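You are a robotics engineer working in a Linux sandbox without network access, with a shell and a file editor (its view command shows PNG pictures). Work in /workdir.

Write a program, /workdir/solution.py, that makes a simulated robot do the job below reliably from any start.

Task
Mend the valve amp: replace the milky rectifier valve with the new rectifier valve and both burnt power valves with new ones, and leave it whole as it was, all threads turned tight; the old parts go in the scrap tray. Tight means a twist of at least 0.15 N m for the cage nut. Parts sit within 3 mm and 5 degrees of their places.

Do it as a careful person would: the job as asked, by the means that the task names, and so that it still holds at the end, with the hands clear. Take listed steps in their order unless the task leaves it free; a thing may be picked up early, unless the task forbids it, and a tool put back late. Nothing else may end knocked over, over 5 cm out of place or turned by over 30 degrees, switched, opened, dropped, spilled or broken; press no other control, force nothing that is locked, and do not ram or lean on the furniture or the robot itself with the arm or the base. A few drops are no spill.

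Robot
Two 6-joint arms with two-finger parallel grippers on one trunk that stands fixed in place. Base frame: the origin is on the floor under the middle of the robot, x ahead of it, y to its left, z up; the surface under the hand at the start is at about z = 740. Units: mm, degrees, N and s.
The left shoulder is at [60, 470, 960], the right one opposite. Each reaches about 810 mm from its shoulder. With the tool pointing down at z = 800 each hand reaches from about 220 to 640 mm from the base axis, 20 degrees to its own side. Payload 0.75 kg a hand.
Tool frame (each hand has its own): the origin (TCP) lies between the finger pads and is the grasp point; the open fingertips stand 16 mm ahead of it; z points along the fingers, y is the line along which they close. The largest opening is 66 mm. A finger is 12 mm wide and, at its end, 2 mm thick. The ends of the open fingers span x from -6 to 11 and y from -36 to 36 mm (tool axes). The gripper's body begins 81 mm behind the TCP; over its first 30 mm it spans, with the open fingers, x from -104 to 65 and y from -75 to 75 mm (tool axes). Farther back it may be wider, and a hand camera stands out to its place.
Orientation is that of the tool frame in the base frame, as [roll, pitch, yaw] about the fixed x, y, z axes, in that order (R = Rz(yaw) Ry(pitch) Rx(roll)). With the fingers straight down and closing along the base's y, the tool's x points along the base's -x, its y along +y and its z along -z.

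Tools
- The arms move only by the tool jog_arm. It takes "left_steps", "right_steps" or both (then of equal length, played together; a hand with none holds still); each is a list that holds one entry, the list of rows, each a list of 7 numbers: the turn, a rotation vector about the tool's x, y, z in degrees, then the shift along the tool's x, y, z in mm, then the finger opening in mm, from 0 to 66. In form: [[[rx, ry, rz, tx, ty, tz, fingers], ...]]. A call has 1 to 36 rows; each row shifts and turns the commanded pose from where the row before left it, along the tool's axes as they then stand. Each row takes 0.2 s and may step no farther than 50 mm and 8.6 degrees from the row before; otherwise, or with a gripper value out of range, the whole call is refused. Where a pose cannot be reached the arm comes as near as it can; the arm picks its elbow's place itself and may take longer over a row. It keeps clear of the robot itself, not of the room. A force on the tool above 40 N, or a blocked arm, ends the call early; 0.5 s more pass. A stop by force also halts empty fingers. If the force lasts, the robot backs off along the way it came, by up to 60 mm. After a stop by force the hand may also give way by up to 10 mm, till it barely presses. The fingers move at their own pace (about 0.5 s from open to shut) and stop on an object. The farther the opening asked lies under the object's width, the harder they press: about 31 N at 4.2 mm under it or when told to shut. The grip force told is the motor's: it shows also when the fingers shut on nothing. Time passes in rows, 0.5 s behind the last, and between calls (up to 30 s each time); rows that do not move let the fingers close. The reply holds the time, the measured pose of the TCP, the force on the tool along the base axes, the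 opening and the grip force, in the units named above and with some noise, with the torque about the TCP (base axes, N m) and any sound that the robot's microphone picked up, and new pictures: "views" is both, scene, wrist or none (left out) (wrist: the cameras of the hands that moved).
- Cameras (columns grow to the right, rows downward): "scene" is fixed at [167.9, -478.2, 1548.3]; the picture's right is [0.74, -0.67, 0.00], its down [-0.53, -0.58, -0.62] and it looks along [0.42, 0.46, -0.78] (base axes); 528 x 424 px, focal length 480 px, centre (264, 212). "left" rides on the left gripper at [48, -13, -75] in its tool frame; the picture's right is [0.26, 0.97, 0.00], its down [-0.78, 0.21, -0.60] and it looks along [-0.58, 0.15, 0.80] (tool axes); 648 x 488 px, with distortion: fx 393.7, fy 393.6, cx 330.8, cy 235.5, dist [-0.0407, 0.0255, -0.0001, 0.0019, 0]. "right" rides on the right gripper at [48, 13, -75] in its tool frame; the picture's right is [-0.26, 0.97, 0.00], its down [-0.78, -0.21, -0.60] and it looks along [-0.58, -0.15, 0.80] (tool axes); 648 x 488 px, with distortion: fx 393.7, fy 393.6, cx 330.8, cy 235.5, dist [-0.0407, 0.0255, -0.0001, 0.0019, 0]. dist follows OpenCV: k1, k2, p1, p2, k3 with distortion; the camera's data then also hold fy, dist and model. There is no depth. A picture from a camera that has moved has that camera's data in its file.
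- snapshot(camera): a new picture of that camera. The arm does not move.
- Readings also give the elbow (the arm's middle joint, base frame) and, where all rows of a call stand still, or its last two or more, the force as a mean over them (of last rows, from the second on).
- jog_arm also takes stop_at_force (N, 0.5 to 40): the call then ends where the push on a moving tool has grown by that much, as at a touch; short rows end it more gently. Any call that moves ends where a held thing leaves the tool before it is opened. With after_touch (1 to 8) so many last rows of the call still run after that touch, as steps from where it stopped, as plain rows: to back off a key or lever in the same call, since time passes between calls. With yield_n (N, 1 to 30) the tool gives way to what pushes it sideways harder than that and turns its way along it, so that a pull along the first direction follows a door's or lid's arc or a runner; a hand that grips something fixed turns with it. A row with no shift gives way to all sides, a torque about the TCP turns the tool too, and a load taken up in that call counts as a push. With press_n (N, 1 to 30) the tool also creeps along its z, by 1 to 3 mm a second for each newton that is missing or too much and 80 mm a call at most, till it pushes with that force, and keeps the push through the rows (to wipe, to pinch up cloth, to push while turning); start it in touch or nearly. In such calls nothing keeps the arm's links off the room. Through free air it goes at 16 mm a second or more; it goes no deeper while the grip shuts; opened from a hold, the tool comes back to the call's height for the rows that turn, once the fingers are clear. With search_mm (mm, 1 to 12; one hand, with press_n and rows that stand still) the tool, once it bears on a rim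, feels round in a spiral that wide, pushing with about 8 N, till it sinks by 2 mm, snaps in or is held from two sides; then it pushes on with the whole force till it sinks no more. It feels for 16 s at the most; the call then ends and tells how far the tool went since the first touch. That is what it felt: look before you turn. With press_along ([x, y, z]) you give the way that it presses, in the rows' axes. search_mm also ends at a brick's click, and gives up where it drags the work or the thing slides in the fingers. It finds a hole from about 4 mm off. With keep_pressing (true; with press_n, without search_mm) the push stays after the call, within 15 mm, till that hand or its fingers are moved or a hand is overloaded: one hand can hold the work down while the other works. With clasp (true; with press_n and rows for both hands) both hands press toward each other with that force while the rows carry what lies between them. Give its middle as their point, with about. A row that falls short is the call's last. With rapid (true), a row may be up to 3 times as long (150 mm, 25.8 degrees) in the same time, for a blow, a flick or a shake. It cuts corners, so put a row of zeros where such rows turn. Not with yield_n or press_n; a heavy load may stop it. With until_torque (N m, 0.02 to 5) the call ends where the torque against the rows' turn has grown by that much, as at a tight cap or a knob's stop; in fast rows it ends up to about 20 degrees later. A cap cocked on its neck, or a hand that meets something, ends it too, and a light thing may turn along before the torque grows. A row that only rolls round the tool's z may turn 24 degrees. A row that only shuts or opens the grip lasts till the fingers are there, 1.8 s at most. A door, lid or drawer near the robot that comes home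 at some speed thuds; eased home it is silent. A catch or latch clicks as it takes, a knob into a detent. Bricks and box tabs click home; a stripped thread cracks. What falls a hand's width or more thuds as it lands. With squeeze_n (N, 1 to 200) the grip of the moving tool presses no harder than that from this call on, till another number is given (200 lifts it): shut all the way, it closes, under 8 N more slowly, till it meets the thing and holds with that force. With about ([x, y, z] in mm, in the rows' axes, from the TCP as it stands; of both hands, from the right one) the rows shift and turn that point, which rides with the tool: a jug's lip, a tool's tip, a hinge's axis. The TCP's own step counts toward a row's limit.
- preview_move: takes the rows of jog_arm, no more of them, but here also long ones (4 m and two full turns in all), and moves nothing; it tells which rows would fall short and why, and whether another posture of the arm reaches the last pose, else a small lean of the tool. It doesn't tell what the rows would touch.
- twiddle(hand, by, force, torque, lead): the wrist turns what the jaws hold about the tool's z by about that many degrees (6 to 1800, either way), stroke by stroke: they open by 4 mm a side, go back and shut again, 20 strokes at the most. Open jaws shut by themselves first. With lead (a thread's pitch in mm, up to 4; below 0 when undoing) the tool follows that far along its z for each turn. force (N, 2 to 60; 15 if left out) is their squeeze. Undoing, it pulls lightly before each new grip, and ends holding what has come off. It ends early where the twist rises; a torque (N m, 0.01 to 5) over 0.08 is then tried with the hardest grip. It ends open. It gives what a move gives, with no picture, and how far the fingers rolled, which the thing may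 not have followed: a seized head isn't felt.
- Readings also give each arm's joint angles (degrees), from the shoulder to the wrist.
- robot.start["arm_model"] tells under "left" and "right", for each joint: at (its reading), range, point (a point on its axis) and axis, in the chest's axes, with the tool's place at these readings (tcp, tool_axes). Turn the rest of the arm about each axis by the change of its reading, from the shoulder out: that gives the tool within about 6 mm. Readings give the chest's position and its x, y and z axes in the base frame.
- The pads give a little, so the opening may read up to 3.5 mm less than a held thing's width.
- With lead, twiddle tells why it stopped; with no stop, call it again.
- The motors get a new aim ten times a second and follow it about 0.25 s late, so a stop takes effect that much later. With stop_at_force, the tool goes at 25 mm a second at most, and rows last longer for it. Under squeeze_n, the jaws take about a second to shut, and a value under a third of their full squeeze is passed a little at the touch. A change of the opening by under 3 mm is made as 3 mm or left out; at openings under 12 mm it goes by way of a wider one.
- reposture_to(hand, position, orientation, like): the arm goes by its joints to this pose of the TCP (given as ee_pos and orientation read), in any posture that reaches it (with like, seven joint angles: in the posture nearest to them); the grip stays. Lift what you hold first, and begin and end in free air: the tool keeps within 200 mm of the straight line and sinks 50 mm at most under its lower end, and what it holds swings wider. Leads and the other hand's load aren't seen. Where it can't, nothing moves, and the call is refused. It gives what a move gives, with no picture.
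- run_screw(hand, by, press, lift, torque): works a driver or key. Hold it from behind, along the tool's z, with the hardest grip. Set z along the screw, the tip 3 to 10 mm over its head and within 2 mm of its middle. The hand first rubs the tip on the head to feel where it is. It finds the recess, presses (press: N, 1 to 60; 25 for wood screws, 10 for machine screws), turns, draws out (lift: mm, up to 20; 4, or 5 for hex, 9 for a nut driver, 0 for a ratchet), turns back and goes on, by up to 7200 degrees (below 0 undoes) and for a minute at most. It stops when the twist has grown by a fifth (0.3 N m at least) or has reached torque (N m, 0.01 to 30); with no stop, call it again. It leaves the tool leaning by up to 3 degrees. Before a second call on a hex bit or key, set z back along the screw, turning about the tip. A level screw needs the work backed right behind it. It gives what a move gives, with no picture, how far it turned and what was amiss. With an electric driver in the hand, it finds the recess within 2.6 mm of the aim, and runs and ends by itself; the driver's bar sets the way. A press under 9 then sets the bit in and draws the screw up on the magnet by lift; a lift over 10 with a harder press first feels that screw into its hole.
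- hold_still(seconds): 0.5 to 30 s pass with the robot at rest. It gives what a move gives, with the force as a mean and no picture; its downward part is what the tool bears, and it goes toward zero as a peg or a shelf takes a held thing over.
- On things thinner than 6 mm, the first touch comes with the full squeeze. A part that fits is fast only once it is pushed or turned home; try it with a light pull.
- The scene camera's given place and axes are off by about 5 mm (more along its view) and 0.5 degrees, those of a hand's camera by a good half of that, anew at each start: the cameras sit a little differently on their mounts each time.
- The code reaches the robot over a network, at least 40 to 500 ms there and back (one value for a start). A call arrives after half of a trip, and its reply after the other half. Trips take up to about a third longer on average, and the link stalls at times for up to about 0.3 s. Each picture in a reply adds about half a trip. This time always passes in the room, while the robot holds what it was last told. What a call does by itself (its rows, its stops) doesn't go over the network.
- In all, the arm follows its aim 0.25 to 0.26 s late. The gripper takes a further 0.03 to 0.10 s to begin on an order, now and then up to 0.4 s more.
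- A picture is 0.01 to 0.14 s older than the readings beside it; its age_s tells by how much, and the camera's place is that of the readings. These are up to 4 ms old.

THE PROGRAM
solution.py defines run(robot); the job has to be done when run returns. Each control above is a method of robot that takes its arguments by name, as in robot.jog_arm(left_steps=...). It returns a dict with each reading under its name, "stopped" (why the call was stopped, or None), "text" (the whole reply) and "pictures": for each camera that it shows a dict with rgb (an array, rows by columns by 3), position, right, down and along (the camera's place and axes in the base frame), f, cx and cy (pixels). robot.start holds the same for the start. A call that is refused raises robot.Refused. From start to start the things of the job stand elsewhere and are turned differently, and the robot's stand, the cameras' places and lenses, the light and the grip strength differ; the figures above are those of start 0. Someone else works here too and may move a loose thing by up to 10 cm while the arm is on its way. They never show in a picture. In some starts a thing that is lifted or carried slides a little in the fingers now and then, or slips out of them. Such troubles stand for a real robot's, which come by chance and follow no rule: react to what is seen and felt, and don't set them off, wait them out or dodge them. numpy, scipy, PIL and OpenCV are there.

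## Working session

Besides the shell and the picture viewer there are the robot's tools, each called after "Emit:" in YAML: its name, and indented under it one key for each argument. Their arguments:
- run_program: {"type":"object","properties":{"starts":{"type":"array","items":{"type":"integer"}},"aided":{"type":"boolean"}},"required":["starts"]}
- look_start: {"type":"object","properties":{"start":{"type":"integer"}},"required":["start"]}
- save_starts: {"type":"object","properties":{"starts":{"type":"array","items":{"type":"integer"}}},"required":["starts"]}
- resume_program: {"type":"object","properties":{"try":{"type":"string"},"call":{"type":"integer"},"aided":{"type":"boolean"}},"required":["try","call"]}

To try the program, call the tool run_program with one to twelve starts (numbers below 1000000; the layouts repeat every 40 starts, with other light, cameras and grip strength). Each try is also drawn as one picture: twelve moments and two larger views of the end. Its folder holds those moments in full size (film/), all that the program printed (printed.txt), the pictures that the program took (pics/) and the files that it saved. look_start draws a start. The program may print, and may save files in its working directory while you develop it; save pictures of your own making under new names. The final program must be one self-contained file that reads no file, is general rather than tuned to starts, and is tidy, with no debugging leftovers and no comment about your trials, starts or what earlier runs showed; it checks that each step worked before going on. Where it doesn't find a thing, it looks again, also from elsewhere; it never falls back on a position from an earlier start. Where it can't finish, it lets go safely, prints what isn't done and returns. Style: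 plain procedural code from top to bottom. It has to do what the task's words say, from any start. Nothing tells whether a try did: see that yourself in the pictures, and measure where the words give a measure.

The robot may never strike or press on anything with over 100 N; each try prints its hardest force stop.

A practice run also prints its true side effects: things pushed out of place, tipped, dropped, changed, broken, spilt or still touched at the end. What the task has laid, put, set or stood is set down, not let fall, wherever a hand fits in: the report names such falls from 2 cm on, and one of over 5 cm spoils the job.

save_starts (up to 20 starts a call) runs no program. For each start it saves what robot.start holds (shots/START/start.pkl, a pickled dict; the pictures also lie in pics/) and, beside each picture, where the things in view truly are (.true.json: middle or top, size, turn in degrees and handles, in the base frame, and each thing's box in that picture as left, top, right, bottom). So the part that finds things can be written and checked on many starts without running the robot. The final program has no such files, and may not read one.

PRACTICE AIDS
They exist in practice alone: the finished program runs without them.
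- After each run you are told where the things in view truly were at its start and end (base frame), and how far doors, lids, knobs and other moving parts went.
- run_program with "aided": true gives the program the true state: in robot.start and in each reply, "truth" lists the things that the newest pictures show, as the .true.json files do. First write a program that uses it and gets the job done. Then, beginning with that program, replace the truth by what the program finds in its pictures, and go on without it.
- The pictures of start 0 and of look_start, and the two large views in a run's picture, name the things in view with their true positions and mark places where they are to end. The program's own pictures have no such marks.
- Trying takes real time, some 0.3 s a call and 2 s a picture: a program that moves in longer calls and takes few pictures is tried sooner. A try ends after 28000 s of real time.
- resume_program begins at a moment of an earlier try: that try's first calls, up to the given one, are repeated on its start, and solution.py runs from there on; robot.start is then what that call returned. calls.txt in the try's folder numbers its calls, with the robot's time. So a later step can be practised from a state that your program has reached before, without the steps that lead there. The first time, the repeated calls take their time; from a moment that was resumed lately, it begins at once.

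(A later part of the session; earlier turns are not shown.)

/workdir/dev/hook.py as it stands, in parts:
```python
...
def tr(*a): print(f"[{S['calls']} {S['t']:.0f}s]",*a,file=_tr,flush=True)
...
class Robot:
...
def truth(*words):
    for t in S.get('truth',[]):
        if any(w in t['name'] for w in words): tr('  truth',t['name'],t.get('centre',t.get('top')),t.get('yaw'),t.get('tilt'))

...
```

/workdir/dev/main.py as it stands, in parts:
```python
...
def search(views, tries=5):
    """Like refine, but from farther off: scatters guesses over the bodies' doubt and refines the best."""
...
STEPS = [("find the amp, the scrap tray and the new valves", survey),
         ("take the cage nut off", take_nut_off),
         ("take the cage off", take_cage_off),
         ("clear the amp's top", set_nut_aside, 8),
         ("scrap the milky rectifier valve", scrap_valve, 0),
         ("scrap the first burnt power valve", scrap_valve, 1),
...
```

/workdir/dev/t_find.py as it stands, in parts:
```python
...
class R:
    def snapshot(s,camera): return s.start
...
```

View /workdir/v/m.png

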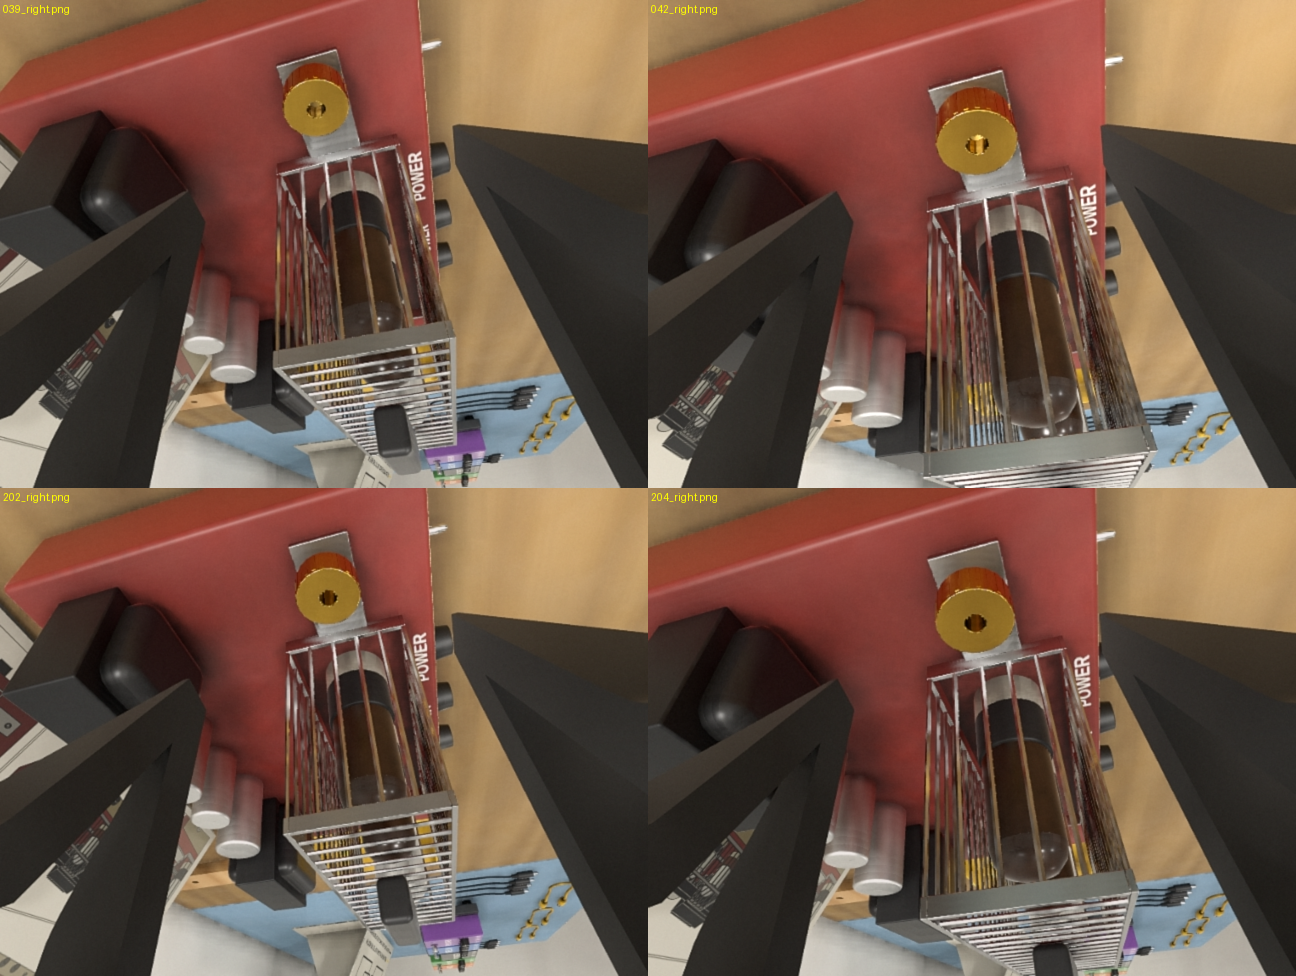

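```bash
cd /workdir && cat > dev/sol_nutoff.py <<'E'
import sys; sys.path.insert(0,'/workdir/dev')
import hook
import main as m
def run(robot):
    robot=hook.Robot(robot)
    _lift=m.lift
    def lift(arm,thing,*a):
        robot.snapshot(camera='right'); hook.truth('cage nut')
        r=_lift(arm,thing,*a); hook.tr('LIFT',r); return r
    m.lift=lift
    m.STEPS[:]=m.STEPS[:2]
    m.run(robot)
E
cp dev/sol_nutoff.py solution.py
python3 - <<'E'
import glob,re,pickle,numpy as np
np.set_printoptions(precision=1,suppress=True,linewidth=200)
# pulls in the nut-off step in earlier hooked runs
for f in sorted(glob.glob('/workdir/runs/04[35]_start*/trace.txt')):
    out=[];cur=[]
    for l in open(f):
        if 'checkpoint s1' in l: break
        if 'push<pull' in l:
            m=re.search(r'\[\s*([-\d.]+)\s+([-\d.]+)\s+([-\d.]+)\s*\] F \[\s*([-\d.]+)\s+([-\d.]+)\s+([-\d.]+)',l)
            cur.append(f"{float(m[3])-z0:.1f}/{float(m[6]):.1f}")
        else:
            if cur: out.append(' '.join(cur)); cur=[]
            m=re.search(r'\[\s*([-\d.]+)\s+([-\d.]+)\s+([-\d.]+)\s*\] F \[\s*([-\d.]+)\s+([-\d.]+)\s+([-\d.]+)',l)
            if m: z0=float(m[3])
    print(f.split('/')[-2],' | '.join(out))
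E
```

```text
043_start68 2.0/-3.2 3.0/-3.1 9.6/-4.1
043_start69 0.5/-2.1 1.3/-2.9 2.9/-4.9 4.8/-5.5 16.4/-2.8
043_start70 1.8/-2.8 2.5/-4.2 4.1/-4.8 4.7/-6.2 16.2/-2.7
043_start71 1.4/-2.2 2.6/-4.7 4.3/-4.9 5.3/-5.3
043_start72 0.6/-3.3 2.7/-4.0 3.5/-5.6 4.8/-4.7 17.9/-2.6
043_start74 1.4/-2.5 2.8/-4.0 3.6/-4.9 4.5/-5.7 17.1/-2.7
043_start75 1.6/-2.7 2.1/-2.4 2.9/-5.4 4.5/-4.5 5.3/-6.5
043_start76 1.4/-2.1 3.3/-4.1 3.8/-4.2 4.7/-5.8 15.8/-2.7
043_start78 1.6/-2.8 2.4/-3.5 3.4/-4.8 4.8/-5.2 5.8/-5.5
043_start79 0.8/-1.7 2.3/-2.9 3.4/-5.0 4.6/-5.4 19.8/-1.8
045_start110 1.0/-2.4 2.2/-3.5 3.4/-5.0 4.1/-5.5 17.8/-2.1
045_start111 0.9/-3.2 2.8/-4.1 3.3/-4.7 4.9/-4.9 17.7/-3.6
045_start112 1.5/-1.8 2.9/-4.6 4.5/-6.0 15.1/-2.5
045_start113 2.3/-3.5 2.8/-3.9 4.8/-5.2 13.6/-2.2
045_start114 1.0/-2.2 2.3/-4.7 3.4/-4.0 4.9/-6.1 16.3/-2.8
045_start115 0.8/-2.5 2.4/-3.5 3.1/-4.5 4.0/-6.3 19.0/-2.7
045_start116 2.0/-3.4 2.6/-4.3 3.8/-5.4 4.8/-5.9 18.1/-4.9
045_start117 1.6/-2.5 4.0/-4.4 4.8/-4.7 13.0/-2.6
045_start118 1.3/-2.6 3.2/-4.0 3.9/-5.4 4.3/-5.4 17.9/-2.3
045_start119 1.5/-3.0 2.3/-3.9 3.1/-4.8 4.7/-4.9 5.6/-6.5
```

Emit:
run_program:
  starts: [125]
  aided: true

```text
start 125: the program ran to its end; ended at 347 s after 105 calls; force stops 0; side effects: none; picture: runs/048_start125/film.png
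truly, at the start (base frame, mm): valve cage middle [501.0, -50.0, 854.0], turned -90.0 degrees; new rectifier valve middle [579.0, -283.0, 789.0], turned -82.0 degrees; new power valve middle [516.0, -292.0, 785.0], turned -82.0 degrees; new power valve middle [452.0, -301.0, 785.0], turned -82.0 degrees; cage nut middle [501.0, -174.0, 806.0], turned -90.0 degrees; milky rectifier valve middle [501.0, 7.0, 841.0], turned -90.0 degrees; burnt power valve middle [501.0, -50.0, 837.0], turned -90.0 degrees; burnt power valve middle [501.0, -107.0, 837.0], turned -90.0 degrees; scrap tray top [537.0, 230.0, 744.0], turned -90.0 degrees; valve amplifier middle [540.0, -50.0, 800.0], turned -90.0 degrees
truly, at the end (base frame, mm): valve cage middle [500.0, -49.0, 854.0], turned -90.0 degrees; new rectifier valve middle [579.0, -283.0, 789.0], turned -82.0 degrees; new power valve middle [516.0, -292.0, 785.0], turned -82.0 degrees; new power valve middle [452.0, -301.0, 785.0], turned -82.0 degrees; cage nut middle [370.0, -108.0, 749.0], turned 94.0 degrees; milky rectifier valve middle [501.0, 8.0, 841.0], turned -90.0 degrees; burnt power valve middle [500.0, -49.0, 837.0], turned -90.0 degrees; burnt power valve middle [500.0, -106.0, 837.0], turned -90.0 degrees; scrap tray top [537.0, 230.0, 744.0], turned -90.0 degrees; tailpiece spacer middle [472.0, -385.0, 746.0], turned -90.0 degrees; valve holder middle [516.0, -292.0, 748.0], turned -82.0 degrees; thumbwheel middle [472.0, -440.0, 746.0], turned -90.0 degrees; power plug middle [310.0, 515.0, 746.0], turned 80.0 degrees; thumb nut middle [527.0, -385.0, 748.0], turned -90.0 degrees; scrap tray middle [537.0, 230.0, 755.0], turned -90.0 degrees; thumb nut middle [527.0, -440.0, 748.0], turned -90.0 degrees
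[104] The amp is mended.
```

```bash
cd /workdir && cp bak/solution_047.py solution.py; grep -n -E 'TWIRL|LIFT|pull|truth|lift' runs/048_start125/trace.txt | cut -c1-200 | tail -40; grep -E -A12 'TWIRL' runs/045_start119/trace.txt | sed -n '/push<pull/,+3p' | cut -c1-200 | head -12
```

```text
47:[42 132s] TWIRL (-1, 3, 1.5) False z 1.1
57:[51 167s] TWIRL (-1, 3, 1.5) False z 2.2
67:[60 202s] TWIRL (-1, 3, 1.5) False z 3.4
77:[69 237s] TWIRL (-1, 3, 1.5) False z 4.5
87:[78 272s] TWIRL (-1, 3, 1.5) False z 5.6
97:[87 307s] TWIRL (-1, 3, 1.5) False z 6.0
98:[88 307s]   truth cage nut [499.0, -173.0, 812.0] 96.0 0
99:[89 309s] set_grip<lift r 4  [ 499.9 -174.5  825.8] F [-2.7 -1.  -0. ] Tz -0.06 gap 22.9  
100:[90 311s] push<pull r 7  [ 500.1 -174.2  827.5] F [-4.3 -3.4 -1. ] Tz -0.06 gap 22.9  
101:[91 313s] push<pull r 7  [ 500.4 -173.6  829.2] F [-3.8 -2.8 -3.9] Tz 0.02 gap 22.9  
102:[92 315s] push<pull r 7  [ 500.4 -173.7  829.5] F [ 1.2 -0.7 -3.5] Tz 0.01 gap 22.9  
103:[93 318s] push<pull r 7  [ 500.5 -173.7  831.2] F [-3.  -2.5 -5.1] Tz -0.03 gap 22.9  
104:[94 320s] move<lift r 8  [ 499.7 -173.8  854.9] F [ 0.4  0.2 -1.7] Tz -0.01 gap 22.9  
105:[94 320s] LIFT True
116:[103 341s]   truth cage nut [370.0, -108.0, 749.0] 94.0 0
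119:[104 341s]   truth cage nut [370.0, -108.0, 749.0] 94.0 0
[91 324s] push<pull r 7  [ 499.3 -174.4  824.7] F [-2.9 -2.5 -3. ] Tz -0.01 gap 21.4  
[92 326s] push<pull r 7  [ 499.5 -174.2  825.5] F [-3.1 -2.7 -3.9] Tz -0.02 gap 21.4  
[93 328s] push<pull r 7  [ 499.5 -174.5  826.3] F [-1.9 -1.6 -4.8] Tz 0.05 gap 21.4  
[94 330s] push<pull r 7  [ 499.8 -174.3  827.9] F [-2.4 -2.3 -4.9] Tz 0.05 gap 21.4  
[95 333s] push<pull r 7  [ 499.5 -174.3  828.8] F [-4.9 -4.  -6.5] Tz 0.0 gap 21.4  
[96 335s] move<lift r 8  [ 499.9 -175.2  852.4] F [ 3.3  1.5 -1.1] Tz 0.07 gap 21.4  
[97 335s] LOOK put_down ok amp 0.48/110 r[-0.3 -1.7 -0.5 -0.  -0.1 -0.2] nut 0.92/146 d[ 0.1  0.1 -0.5 -0.6 -0.1 -0. ] 1.4s
[98 344s] travel<put_down r 21  [ 370.3 -110.9  807.4] F [1.1 0.9 0.3] Tz 0.05 gap 21.4  
```

```bash
cd /workdir && cat > dev/sol_peek.py <<'E'
def run(robot):
    s=robot.start
    print({k:v for k,v in s.items() if k.startswith('right') and 'elbow' not in k})
    r=robot.snapshot(camera='right')
    for t in r.get('truth',[]):
        if 'cage' in t['name']: print(t['name'],t.get('centre'),t.get('yaw'),t.get('tilt'))
    r=robot.hold_still(seconds=1)
    print(r['right_ee_pos'],r['right_wrist_force'],r.get('right_mean force'))
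    for i in range(7):
        r=robot.jog_arm(right_steps=[[[0,0,0,0.5,0,-2,0]]+[[0,0,0,0,0,0,0]]*3],views='none')
        print(r['right_ee_pos'],r.get('right_mean force'),r['right_finger_gap'])
E
cp dev/sol_peek.py solution.py
```

```text
(no output)
```

Emit:
resume_program:
  try: "047_start125"
  call: 102
  aided: true

```text
start 125: the program ran to its end; ended at 371 s after 9 calls; force stops 0; side effects: va nut is still touched; picture: runs/049_start125/film.png
truly, at the start (base frame, mm): valve cage middle [501.0, -50.0, 854.0], turned -90.0 degrees; new rectifier valve middle [579.0, -283.0, 789.0], turned -82.0 degrees; new power valve middle [516.0, -292.0, 785.0], turned -82.0 degrees; new power valve middle [452.0, -301.0, 785.0], turned -82.0 degrees; cage nut middle [501.0, -174.0, 806.0], turned -90.0 degrees; milky rectifier valve middle [501.0, 7.0, 841.0], turned -90.0 degrees; burnt power valve middle [501.0, -50.0, 837.0], turned -90.0 degrees; burnt power valve middle [501.0, -107.0, 837.0], turned -90.0 degrees; scrap tray top [537.0, 230.0, 744.0], turned -90.0 degrees; valve amplifier middle [540.0, -50.0, 800.0], turned -90.0 degrees
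truly, at the end (base frame, mm): valve cage middle [500.0, -50.0, 854.0], turned -90.0 degrees; new rectifier valve middle [579.0, -283.0, 789.0], turned -82.0 degrees; new power valve middle [516.0, -292.0, 785.0], turned -82.0 degrees; new power valve middle [452.0, -301.0, 785.0], turned -82.0 degrees; cage nut middle [499.0, -173.0, 812.0], turned 69.0 degrees; milky rectifier valve middle [501.0, 8.0, 841.0], turned -90.0 degrees; burnt power valve middle [500.0, -49.0, 837.0], turned -90.0 degrees; burnt power valve middle [500.0, -106.0, 837.0], turned -90.0 degrees; scrap tray top [537.0, 230.0, 744.0], turned -90.0 degrees; valve holder middle [516.0, -292.0, 748.0], turned -82.0 degrees; valve amplifier middle [539.0, -50.0, 800.0], turned -90.0 degrees; thumb nut middle [527.0, -385.0, 748.0], turned -90.0 degrees; tone knob middle [582.0, -385.0, 750.0], turned -90.0 degrees; volume knob middle [582.0, -440.0, 750.0], turned -90.0 degrees; switch tip middle [637.0, -440.0, 750.0], turned -90.0 degrees; leaflet middle [799.0, -58.0, 873.0], turned -96.0 degrees
{'right_ee_pos': [499.9, -173.1, 829.7], 'right_orientation': [-179.7, 15.1, -90.4], 'right_wrist_force': [0.0, -0.4, -14.4], 'right_mean force': [-2.07, -0.66, -16.7], 'right_wrist_torque': [-0.01, 0.07, 0.02], 'right_finger_gap': 21.5, 'right_finger_force': 29.0, 'right_joint angles': [29.2, 38.7, 0.0, 77.9, 15.5, 56.6, -68.2], "right joints allow a turn about the tool's z of": [240.0, -100.0]}
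valve cage [500.0, -50.0, 854.0] -90.0 0
cage nut [500.0, -173.0, 812.0] 69.0 0
[500.0, -173.1, 829.6] [-1.9, -1.8, -11.8] [-1.72, -1.26, -12.62]
[500.0, -173.1, 829.7] [-0.11, -0.31, -11.79] 21.5
[499.9, -173.1, 829.7] [1.4, 1.76, -12.42] 21.5
[499.9, -173.1, 829.7] [4.11, 3.76, -13.68] 21.5
[499.8, -173.2, 829.8] [5.81, 5.63, -16.29] 21.5
[499.7, -173.2, 829.8] [9.68, 8.12, -17.55] 21.5
[499.6, -173.2, 829.9] [10.7, 9.38, -19.73] 21.5
[499.5, -173.3, 830.0] [11.1, 10.64, -21.07] 21.5
```

```bash
cd /workdir && cat > dev/sol_peek.py <<'E'
def run(robot):
    def nut():
        r=robot.snapshot(camera='right')
        for t in r.get('truth',[]):
            if 'cage nut' in t['name']: return f"{t.get('centre')} {t.get('yaw')}"
    def go(rows):
        r=robot.jog_arm(right_steps=[rows],views='none')
        return f"z {r['right_ee_pos'][2]} F {r['right_wrist_force']} gap {r['right_finger_gap']} {r.get('heard','')}"
    def roll(a,g): 
        n=int(abs(a)/23)+1
        return [[0,0,a/n,0,0,0,g]]*n
    def still(g,n=1): return [[0,0,0,0,0,0,g]]*n
    print(robot.start['right_ee_pos'],nut())
    for k in range(18):
        a=go(roll(30 if k==0 else 60,33)+still(33)+still(0)); n1=nut()
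        b=go(roll(-60,0)+still(0)); n2=nut()
        c=go(still(33)); n3=nut()
        print(k,'grip',n1,a,'| turn',n2,b,'| open',n3)
E
cp dev/sol_peek.py solution.py
```

```text
(no output)
```

Emit:
resume_program:
  try: "047_start125"
  call: 93
  aided: true

```text
start 125: the program ran to its end; ended at 436 s after 109 calls; force stops 0; side effects: none; picture: runs/050_start125/film.png
truly, at the start (base frame, mm): valve cage middle [501.0, -50.0, 854.0], turned -90.0 degrees; new rectifier valve middle [579.0, -283.0, 789.0], turned -82.0 degrees; new power valve middle [516.0, -292.0, 785.0], turned -82.0 degrees; new power valve middle [452.0, -301.0, 785.0], turned -82.0 degrees; cage nut middle [501.0, -174.0, 806.0], turned -90.0 degrees; milky rectifier valve middle [501.0, 7.0, 841.0], turned -90.0 degrees; burnt power valve middle [501.0, -50.0, 837.0], turned -90.0 degrees; burnt power valve middle [501.0, -107.0, 837.0], turned -90.0 degrees; scrap tray top [537.0, 230.0, 744.0], turned -90.0 degrees; valve amplifier middle [540.0, -50.0, 800.0], turned -90.0 degrees
truly, at the end (base frame, mm): valve cage middle [500.0, -50.0, 854.0], turned -90.0 degrees; new rectifier valve middle [579.0, -283.0, 789.0], turned -82.0 degrees; new power valve middle [516.0, -292.0, 785.0], turned -82.0 degrees; new power valve middle [452.0, -301.0, 785.0], turned -82.0 degrees; cage nut middle [500.0, -173.0, 812.0], turned 77.0 degrees; milky rectifier valve middle [501.0, 8.0, 841.0], turned -90.0 degrees; burnt power valve middle [500.0, -49.0, 837.0], turned -90.0 degrees; burnt power valve middle [500.0, -106.0, 837.0], turned -90.0 degrees; scrap tray top [537.0, 230.0, 744.0], turned -90.0 degrees; valve holder middle [516.0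, -292.0, 748.0], turned -82.0 degrees; valve amplifier middle [539.0, -50.0, 800.0], turned -90.0 degrees; thumb nut middle [527.0, -385.0, 748.0], turned -90.0 degrees; tone knob middle [582.0, -385.0, 750.0], turned -90.0 degrees; volume knob middle [582.0, -440.0, 750.0], turned -90.0 degrees; switch tip middle [637.0, -440.0, 750.0], turned -90.0 degrees; leaflet middle [799.0, -58.0, 873.0], turned -96.0 degrees
[0.1, 0.5, 1.6] gap 22.6  | turn [500.0, -173.0, 812.0] 77.0 z 829.6 F [-7.1, 0.7, 5.4] gap 22.9  | open [500.0, -173.0, 812.0] 77.0
5 grip [500.0, -173.0, 812.0] 77.0 z 829.4 F [-1.0, -0.3, 0.5] gap 22.6  | turn [500.0, -173.0, 812.0] 77.0 z 830.1 F [-8.7, -0.8, 4.9] gap 22.6  | open [500.0, -173.0, 812.0] 77.0
6 grip [500.0, -173.0, 812.0] 77.0 z 829.8 F [-1.0, -0.2, 1.8] gap 22.6  | turn [500.0, -173.0, 812.0] 77.0 z 830.5 F [-8.0, -0.5, 9.9] gap 22.6  | open [500.0, -173.0, 812.0] 77.0
7 grip [500.0, -173.0, 812.0] 77.0 z 830.2 F [-0.8, -0.9, 1.2] gap 22.6  | turn [500.0, -173.0, 812.0] 73.0 z 830.4 F [-11.1, -0.4, 6.4] gap 21.5  | open [500.0, -173.0, 812.0] 73.0
8 grip [500.0, -173.0, 812.0] 73.0 z 830.2 F [-2.8, -1.1, 0.1] gap 22.9  | turn [500.0, -173.0, 812.0] 73.0 z 830.6 F [-7.9, 2.5, 8.9] gap 20.7  | open [500.0, -173.0, 812.0] 73.0
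9 grip [500.0, -173.0, 812.0] 73.0 z 830.3 F [-0.5, -1.4, 3.2] gap 22.9  | turn [500.0, -173.0, 812.0] 77.0 z 830.8 F [-10.0, -1.6, 6.3] gap 23.3  | open [500.0, -173.0, 812.0] 77.0
10 grip [500.0, -173.0, 812.0] 77.0 z 830.7 F [-2.4, -0.2, 0.0] gap 22.6  | turn [500.0, -173.0, 812.0] 77.0 z 831.3 F [-9.9, -1.8, 9.0] gap 22.6  | open [500.0, -173.0, 812.0] 77.0
11 grip [499.0, -173.0, 812.0] 77.0 z 831.4 F [-5.0, -2.8, 0.0] gap 22.6  | turn [499.0, -173.0, 812.0] 77.0 z 831.7 F [-11.7, -3.0, 12.4] gap 22.6  | open [499.0, -173.0, 812.0] 77.0
12 grip [499.0, -173.0, 812.0] 76.0 z 831.7 F [-2.6, -0.7, 1.4] gap 22.6  | turn [500.0, -173.0, 812.0] 74.0 z 831.9 F [-13.4, -1.8, 6.6] gap 21.8  | open [500.0, -173.0, 812.0] 74.0
13 grip [500.0, -173.0, 812.0] 74.0 z 831.3 F [-4.3, -0.9, 0.4] gap 22.6  | turn [500.0, -173.0, 812.0] 73.0 z 831.6 F [-10.7, -1.0, 5.5] gap 20.7  | open [500.0, -173.0, 812.0] 73.0
14 grip [500.0, -173.0, 812.0] 73.0 z 831.6 F [-0.5, -0.4, 1.2] gap 22.9  | turn [500.0, -173.0, 812.0] 72.0 z 831.7 F [-12.6, -1.3, 7.2] gap 20.4  | open [500.0, -173.0, 812.0] 72.0
15 grip [500.0, -173.0, 812.0] 72.0 z 831.8 F [-2.5, -0.6, 3.2] gap 22.9  | turn [500.0, -173.0, 812.0] 72.0 z 831.9 F [-11.7, -1.1, 6.6] gap 20.4  | open [500.0, -173.0, 812.0] 72.0
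16 grip [500.0, -173.0, 812.0] 71.0 z 831.5 F [-1.7, -0.2, 0.3] gap 22.9  | turn [500.0, -173.0, 812.0] 73.0 z 831.4 F [-8.9, 0.9, 7.7] gap 20.7  | open [500.0, -173.0, 812.0] 73.0
17 grip [500.0, -173.0, 812.0] 72.0 z 831.3 F [1.1, -0.9, 4.7] gap 22.9  | turn [500.0, -173.0, 812.0] 77.0 z 831.5 F [-10.0, -1.7, 9.8] gap 22.6  | open [500.0, -173.0, 812.0] 77.0
```

```bash
cd /workdir && head -7 runs/050_start125/printed.txt; grep -h 'truth cage nut' runs/0{29,30,33,34}_*/trace.txt 2>/dev/null | head -5
```

```text
[501.8, -175.6, 827.2] [500.0, -173.0, 812.0] 71.0
0 grip [500.0, -173.0, 812.0] 70.0 z 827.4 F [0.6, 0.5, 2.8] gap 23.7  | turn [500.0, -173.0, 812.0] 77.0 z 828.5 F [-5.7, 0.2, 6.2] gap 23.3  | open [500.0, -173.0, 812.0] 77.0
1 grip [500.0, -173.0, 812.0] 77.0 z 827.8 F [-1.9, -0.1, -0.9] gap 22.9  | turn [500.0, -173.0, 812.0] 77.0 z 828.8 F [-8.9, -1.3, 9.8] gap 23.3  | open [500.0, -173.0, 812.0] 77.0
2 grip [500.0, -173.0, 812.0] 77.0 z 828.2 F [-1.6, -0.5, 0.4] gap 22.9  | turn [500.0, -173.0, 812.0] 77.0 z 828.9 F [-7.6, -0.6, 6.1] gap 22.9  | open [500.0, -173.0, 812.0] 77.0
3 grip [500.0, -173.0, 812.0] 77.0 z 828.3 F [1.9, 0.5, 1.6] gap 22.9  | turn [500.0, -173.0, 812.0] 77.0 z 829.1 F [-8.4, -1.0, 6.5] gap 23.7  | open [500.0, -173.0, 812.0] 77.0
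4 grip [500.0, -173.0, 812.0] 77.0 z 828.8 F [0.1, 0.5, 1.6] gap 22.6  | turn [500.0, -173.0, 812.0] 77.0 z 829.6 F [-7.1, 0.7, 5.4] gap 22.9  | open [500.0, -173.0, 812.0] 77.0
5 grip [500.0, -173.0, 812.0] 77.0 z 829.4 F [-1.0, -0.3, 0.5] gap 22.6  | turn [500.0, -173.0, 812.0] 77.0 z 830.1 F [-8.7, -0.8, 4.9] gap 22.6  | open [500.0, -173.0, 812.0] 77.0
[339 779s]   truth cage nut [500.0, -174.0, 811.0] -49.0 0
[344 808s]   truth cage nut [501.0, -174.0, 810.0] -50.0 0
[349 837s]   truth cage nut [501.0, -173.0, 809.0] -50.0 0
[354 866s]   truth cage nut [501.0, -173.0, 808.0] -51.0 0
[359 894s]   truth cage nut [502.0, -173.0, 807.0] -48.0 0
```

```bash
cd /workdir && for f in runs/04[0-8]_start*/trace.txt runs/03[58]_start*/trace.txt; do echo -n "$(echo $f | cut -d/ -f2): "; awk '/checkpoint s1$/{exit} /set_grip<lift/{n++; g=g" "$0} /truth cage nut/{t=$0} END{match(t,/\] -?[0-9.]+ [0-9]+$/); printf "%d lifts, yaw at put-down %s", n, substr(t,RSTART+2)}' $f; awk '/checkpoint s1$/{exit} /set_grip<lift/{match($0,/gap [0-9.]+/); printf " %s", substr($0,RSTART,RLENGTH)} END{print ""}' $f; done 2>/dev/null | grep -v ' 0 lifts' | head -70
```

```text
040_start27: 1 lifts, yaw at put-down -174.0 0 gap 22.8
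040_start8: 1 lifts, yaw at put-down 1.0 0 gap 22.9
042_start10: 1 lifts, yaw at put-down -176.0 0 gap 22.8
042_start11: 1 lifts, yaw at put-down -176.0 0 gap 22.9
042_start12: 3 lifts, yaw at put-down -87.0 0 gap 23.0 gap 22.1 gap 23.0
042_start13: 1 lifts, yaw at put-down 93.0 0 gap 22.9
042_start14: 1 lifts, yaw at put-down 46.0 180 gap 22.8
042_start2: 2 lifts, yaw at put-down -134.0 0 gap 22.2 gap 22.9
042_start6: 1 lifts, yaw at put-down -176.0 0 gap 22.8
042_start9: 1 lifts, yaw at put-down 2.0 0 gap 22.9
043_start68: 1 lifts, yaw at put-down -174.0 0 gap 22.6
043_start69: 1 lifts, yaw at put-down 94.0 0 gap 22.8
043_start70: 1 lifts, yaw at put-down 91.0 0 gap 23.0
043_start71: 1 lifts, yaw at put-down -170.0 0 gap 22.6
043_start72: 1 lifts, yaw at put-down -180.0 0 gap 23.0
043_start74: 1 lifts, yaw at put-down -174.0 0 gap 22.8
043_start75: 1 lifts, yaw at put-down 3.0 0 gap 23.0
043_start76: 1 lifts, yaw at put-down -131.0 0 gap 22.8
043_start78: 1 lifts, yaw at put-down 111.0 0 gap 21.6
043_start79: 1 lifts, yaw at put-down 157.0 0 gap 21.2
045_start110: 1 lifts, yaw at put-down 102.0 0 gap 22.4
045_start111: 1 lifts, yaw at put-down 2.0 0 gap 23.0
045_start112: 1 lifts, yaw at put-down -174.0 0 gap 22.8
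045_start113: 1 lifts, yaw at put-down -178.0 0 gap 22.9
045_start114: 1 lifts, yaw at put-down -177.0 0 gap 22.9
045_start115: 1 lifts, yaw at put-down 139.0 0 gap 23.0
045_start116: 1 lifts, yaw at put-down -178.0 0 gap 23.0
045_start117: 1 lifts, yaw at put-down 143.0 0 gap 22.8
045_start118: 1 lifts, yaw at put-down 180.0 0 gap 23.0
045_start119: 1 lifts, yaw at put-down -22.0 0 gap 21.4
046_start117: 6 lifts, yaw at put-down 142.0 0 gap 17.7 gap 17.9 gap 17.7 gap 23.9 gap 21.5 gap 22.6
048_start125: 1 lifts, yaw at put-down 94.0 0 gap 22.9
035_start1: 1 lifts, yaw at put-down  gap 21.8
035_start10: 2 lifts, yaw at put-down  gap 22.9 gap 22.9
035_start11: 1 lifts, yaw at put-down  gap 22.9
035_start21: 1 lifts, yaw at put-down  gap 23.0
035_start5: 1 lifts, yaw at put-down  gap 22.2
035_start7: 1 lifts, yaw at put-down 126.0 90 gap 22.5
035_start8: 1 lifts, yaw at put-down  gap 22.9
035_start9: 1 lifts, yaw at put-down  gap 22.8
038_start0: 1 lifts, yaw at put-down -67.0 0 gap 21.7
038_start18: 1 lifts, yaw at put-down  gap 22.9
038_start19: 1 lifts, yaw at put-down  gap 22.6
038_start20: 1 lifts, yaw at put-down  gap 22.8
038_start23: 1 lifts, yaw at put-down  gap 22.8
038_start24: 1 lifts, yaw at put-down  gap 22.8
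038_start25: 1 lifts, yaw at put-down  gap 22.8
038_start26: 1 lifts, yaw at put-down  gap 22.8
038_start27: 1 lifts, yaw at put-down  gap 22.9
038_start73: 1 lifts, yaw at put-down  gap 22.8
```

```bash
cd /workdir && sed -n 58,99p runs/048_start125/trace.txt | cut -c1-150
```

```text
[52 169s] set_grip<take_nut_off r 4  [ 499.8 -175.5  820.4] F [1.3 0.7 0. ] Tz 0.02 gap 32.9  
[53 171s] move<twirl r 6  [ 502.3 -175.5  821.8] F [2.  2.5 0.4] Tz 0.0 gap 32.9  
[54 174s] twirl r 6  [ 501.4 -175.5  821.5] F [ 0.1  0.  -0. ] Tz 0.02 gap 23.7  
[55 181s] twirl r 25 {'until_torque': 1.5} [ 500.6 -175.8  820.7] F [ 0.1  0.1 -0.6] Tz -0.01 gap 32.9  
[56 183s] twirl r 5  [ 500.3 -176.5  820.7] F [-0.3 -0.1 -0.1] Tz 0.0 gap 22.9  
[57 191s] twirl r 25 {'until_torque': 1.5} [ 500.8 -176.   821.4] F [ 0.3  0.  -0. ] Tz 0.03 gap 32.9  
[58 193s] twirl r 5  [ 500.8 -175.6  821.6] F [-2.4 -1.3  0.1] Tz -0.03 gap 23.3  
[59 201s] twirl r 25 {'until_torque': 1.5} [ 500.7 -175.4  820.8] F [ 1.7  1.1 -0.6] Tz 0.05 gap 32.9  
[60 202s] twirl r 4  [ 500.3 -175.8  820.8] F [ 1.   0.5 -0.2] Tz 0.0 gap 32.9  
[60 202s] TWIRL (-1, 3, 1.5) False z 3.4
[61 204s] set_grip<take_nut_off r 4  [ 500.4 -175.8  820.9] F [ 0.2 -0.2 -0.2] Tz 0.0 gap 32.9  
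[62 206s] move<twirl r 6  [ 500.9 -175.3  821.6] F [ 0.5  0.5 -1.1] Tz -0.04 gap 32.9  
[63 208s] twirl r 6  [ 500.2 -176.6  821.7] F [-0.4 -0.3 -0.2] Tz 0.0 gap 22.6  
[64 216s] twirl r 25 {'until_torque': 1.5} [ 500.2 -176.3  822.2] F [ 0.7  0.2 -0.4] Tz 0.07 gap 32.9  
[65 218s] twirl r 5  [ 500.7 -176.   822.2] F [-0.  -0.1 -0.3] Tz 0.02 gap 23.7  
[66 226s] twirl r 25 {'until_torque': 1.5} [ 499.8 -175.7  822.4] F [-1.  -0.6 -0.5] Tz -0.06 gap 32.9  
[67 228s] twirl r 5  [ 500.3 -176.4  822.3] F [-0.4 -0.8 -0.2] Tz -0.01 gap 22.9  
[68 236s] twirl r 25 {'until_torque': 1.5} [ 500.3 -176.1  822.3] F [0.3 0.  0. ] Tz 0.04 gap 32.9  
[69 237s] twirl r 4  [ 500.7 -175.5  822.9] F [0.4 0.1 0.1] Tz -0.04 gap 32.9  
[69 237s] TWIRL (-1, 3, 1.5) False z 4.5
[70 239s] set_grip<take_nut_off r 4  [ 500.6 -175.4  822.8] F [ 2.   1.1 -0.2] Tz 0.0 gap 32.9  
[71 241s] move<twirl r 6  [ 500.5 -176.   823.1] F [-3.1 -1.5 -0.8] Tz -0.01 gap 32.9  
[72 244s] twirl r 6  [ 499.9 -176.9  823.1] F [-2.  -1.2 -0.6] Tz -0.04 gap 22.9  
[73 251s] twirl r 25 {'until_torque': 1.5} [ 501.1 -175.8  823.8] F [ 0.5  0.1 -0.7] Tz 0.01 gap 32.9  
[74 253s] twirl r 5  [ 500.7 -175.6  824.5] F [-1.9 -0.8 -0.1] Tz -0.01 gap 23.7  
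[75 261s] twirl r 25 {'until_torque': 1.5} [ 500.3 -174.3  824. ] F [ 0.8  0.5 -0.4] Tz 0.03 gap 33.3  
[76 263s] twirl r 5  [ 500.7 -175.1  824.2] F [-0.4 -0.2 -0.1] Tz 0.02 gap 23.3  
[77 270s] twirl r 25 {'until_torque': 1.5} [ 500.  -175.6  823.8] F [-0.8 -0.2 -0.1] Tz 0.01 gap 32.9  
[78 272s] twirl r 4  [ 501.2 -175.5  824.3] F [1.2 0.7 0.3] Tz 0.03 gap 32.9  
[78 272s] TWIRL (-1, 3, 1.5) False z 5.6
[79 273s] set_grip<take_nut_off r 4  [ 501.2 -175.5  824.3] F [-0.2  0.1 -0.3] Tz 0.01 gap 32.9  
[80 275s] move<twirl r 6  [ 501.5 -175.1  824.7] F [ 0.4  0.4 -0.4] Tz -0.02 gap 32.9  
[81 278s] twirl r 6  [ 500.8 -175.1  824.8] F [-1.1 -0.5 -0.4] Tz -0.03 gap 23.3  
[82 286s] twirl r 25 {'until_torque': 1.5} [ 499.9 -175.4  825.2] F [-2.1 -1.1  0.2] Tz -0.02 gap 33.3  
[83 288s] twirl r 5  [ 500.8 -176.6  825.5] F [-2.2 -1.5 -0.1] Tz 0.0 gap 21.5  
[84 295s] twirl r 25 {'until_torque': 1.5} [ 500.2 -174.7  825.5] F [-1.7 -1.2  1.3] Tz 0.01 gap 32.6  
[85 298s] twirl r 5  [ 501.2 -176.   825.7] F [-0.5 -0.5 -0.1] Tz 0.02 gap 21.5  
[86 305s] twirl r 25 {'until_torque': 1.5} [ 500.1 -173.5  825.8] F [-1.   0.1  0.6] Tz 0.02 gap 33.3  
[87 307s] twirl r 4  [ 500.8 -174.4  825.7] F [ 0.   0.3 -0.5] Tz 0.02 gap 33.3  
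[87 307s] TWIRL (-1, 3, 1.5) False z 6.0
[88 307s]   truth cage nut [499.0, -173.0, 812.0] 96.0 0
[89 309s] set_grip<lift r 4  [ 499.9 -174.5  825.8] F [-2.7 -1.  -0. ] Tz -0.06 gap 22.9  
```

```bash
cd /workdir && cat > dev/sol_peek.py <<'E'
def run(robot):
    def nut():
        r=robot.snapshot(camera='right')
        for t in r.get('truth',[]):
            if 'cage nut' in t['name']: return f"{t.get('centre')} {t.get('yaw')} {t.get('tilt')}"
    def go(rows):
        r=robot.jog_arm(right_steps=[rows],views='none')
        return f"z {r['right_ee_pos'][2]} F {r['right_wrist_force']} gap {r['right_finger_gap']} {r.get('heard','')}"
    def roll(a,g): 
        n=int(abs(a)/23)+1
        return [[0,0,a/n,0,0,0,g]]*n
    def still(g,n=1): return [[0,0,0,0,0,0,g]]*n
    print(robot.start['right_ee_pos'],nut())
    print('grip',go(roll(30,33)+still(33)+still(0)),nut())
    print('turn',go(roll(-60,0)+still(0)),nut())
    for k in range(9):
        print('pull',go([[0,0,0,0,0,-2,0]]+still(0,2)),nut())
E
cp dev/sol_peek.py solution.py
```

```text
(no output)
```

Emit:
resume_program:
  try: "047_start125"
  call: 93
  aided: true

```text
start 125: the program ran to its end; ended at 343 s after 23 calls; force stops 0; side effects: va nut is still touched; picture: runs/051_start125/film.png
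truly, at the start (base frame, mm): valve cage middle [501.0, -50.0, 854.0], turned -90.0 degrees; new rectifier valve middle [579.0, -283.0, 789.0], turned -82.0 degrees; new power valve middle [516.0, -292.0, 785.0], turned -82.0 degrees; new power valve middle [452.0, -301.0, 785.0], turned -82.0 degrees; cage nut middle [501.0, -174.0, 806.0], turned -90.0 degrees; milky rectifier valve middle [501.0, 7.0, 841.0], turned -90.0 degrees; burnt power valve middle [501.0, -50.0, 837.0], turned -90.0 degrees; burnt power valve middle [501.0, -107.0, 837.0], turned -90.0 degrees; scrap tray top [537.0, 230.0, 744.0], turned -90.0 degrees; valve amplifier middle [540.0, -50.0, 800.0], turned -90.0 degrees
truly, at the end (base frame, mm): valve cage middle [500.0, -50.0, 854.0], turned -90.0 degrees; new rectifier valve middle [579.0, -283.0, 789.0], turned -82.0 degrees; new power valve middle [516.0, -292.0, 785.0], turned -82.0 degrees; new power valve middle [452.0, -301.0, 785.0], turned -82.0 degrees; cage nut middle [500.0, -176.0, 816.0], turned 92.0 degrees; milky rectifier valve middle [501.0, 8.0, 841.0], turned -90.0 degrees; burnt power valve middle [500.0, -106.0, 837.0], turned -90.0 degrees; scrap tray top [537.0, 230.0, 744.0], turned -90.0 degrees; valve holder middle [516.0, -292.0, 748.0], turned -82.0 degrees; valve amplifier middle [539.0, -50.0, 800.0], turned -90.0 degrees; thumb nut middle [527.0, -385.0, 748.0], turned -90.0 degrees; tone knob middle [582.0, -385.0, 750.0], turned -90.0 degrees; volume knob middle [582.0, -440.0, 750.0], turned -90.0 degrees; switch tip middle [637.0, -440.0, 750.0], turned -90.0 degrees; leaflet middle [799.0, -58.0, 873.0], turned -96.0 degrees; power plug middle [310.0, 515.0, 746.0], turned 80.0 degrees
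[501.8, -175.6, 827.2] [500.0, -173.0, 812.0] 71.0 0
grip z 827.5 F [-2.3, -1.4, 1.1] gap 23.7  [500.0, -173.0, 812.0] 70.0 0
turn z 828.3 F [-5.3, -0.3, 8.3] gap 23.7  [500.0, -173.0, 812.0] 77.0 0
pull z 828.4 F [-2.2, 2.9, 4.3] gap 23.7  [500.0, -173.0, 812.0] 77.0 0
pull z 828.5 F [-2.4, 3.6, -0.4] gap 23.7  [500.0, -173.0, 812.0] 77.0 0
pull z 828.5 F [-1.4, 3.2, -2.3] gap 23.7  [500.0, -173.0, 812.0] 77.0 0
pull z 828.5 F [1.2, 6.0, -3.4] gap 23.7  [500.0, -174.0, 812.0] 84.0 3
pull z 829.4 F [0.6, 6.0, -1.1] gap 22.2  [500.0, -174.0, 813.0] 86.0 5
pull z 829.8 F [1.4, 6.2, -2.4] gap 21.8  [500.0, -174.0, 813.0] 87.0 6
pull z 830.4 F [2.4, 8.2, -4.5] gap 21.8  [500.0, -174.0, 813.0] 88.0 7
pull z 830.9 F [4.0, 7.5, -5.2] gap 21.8  [500.0, -174.0, 814.0] 88.0 7
pull z 833.6 F [4.1, 6.7, -3.1] gap 21.5  [500.0, -176.0, 816.0] 92.0 12
```

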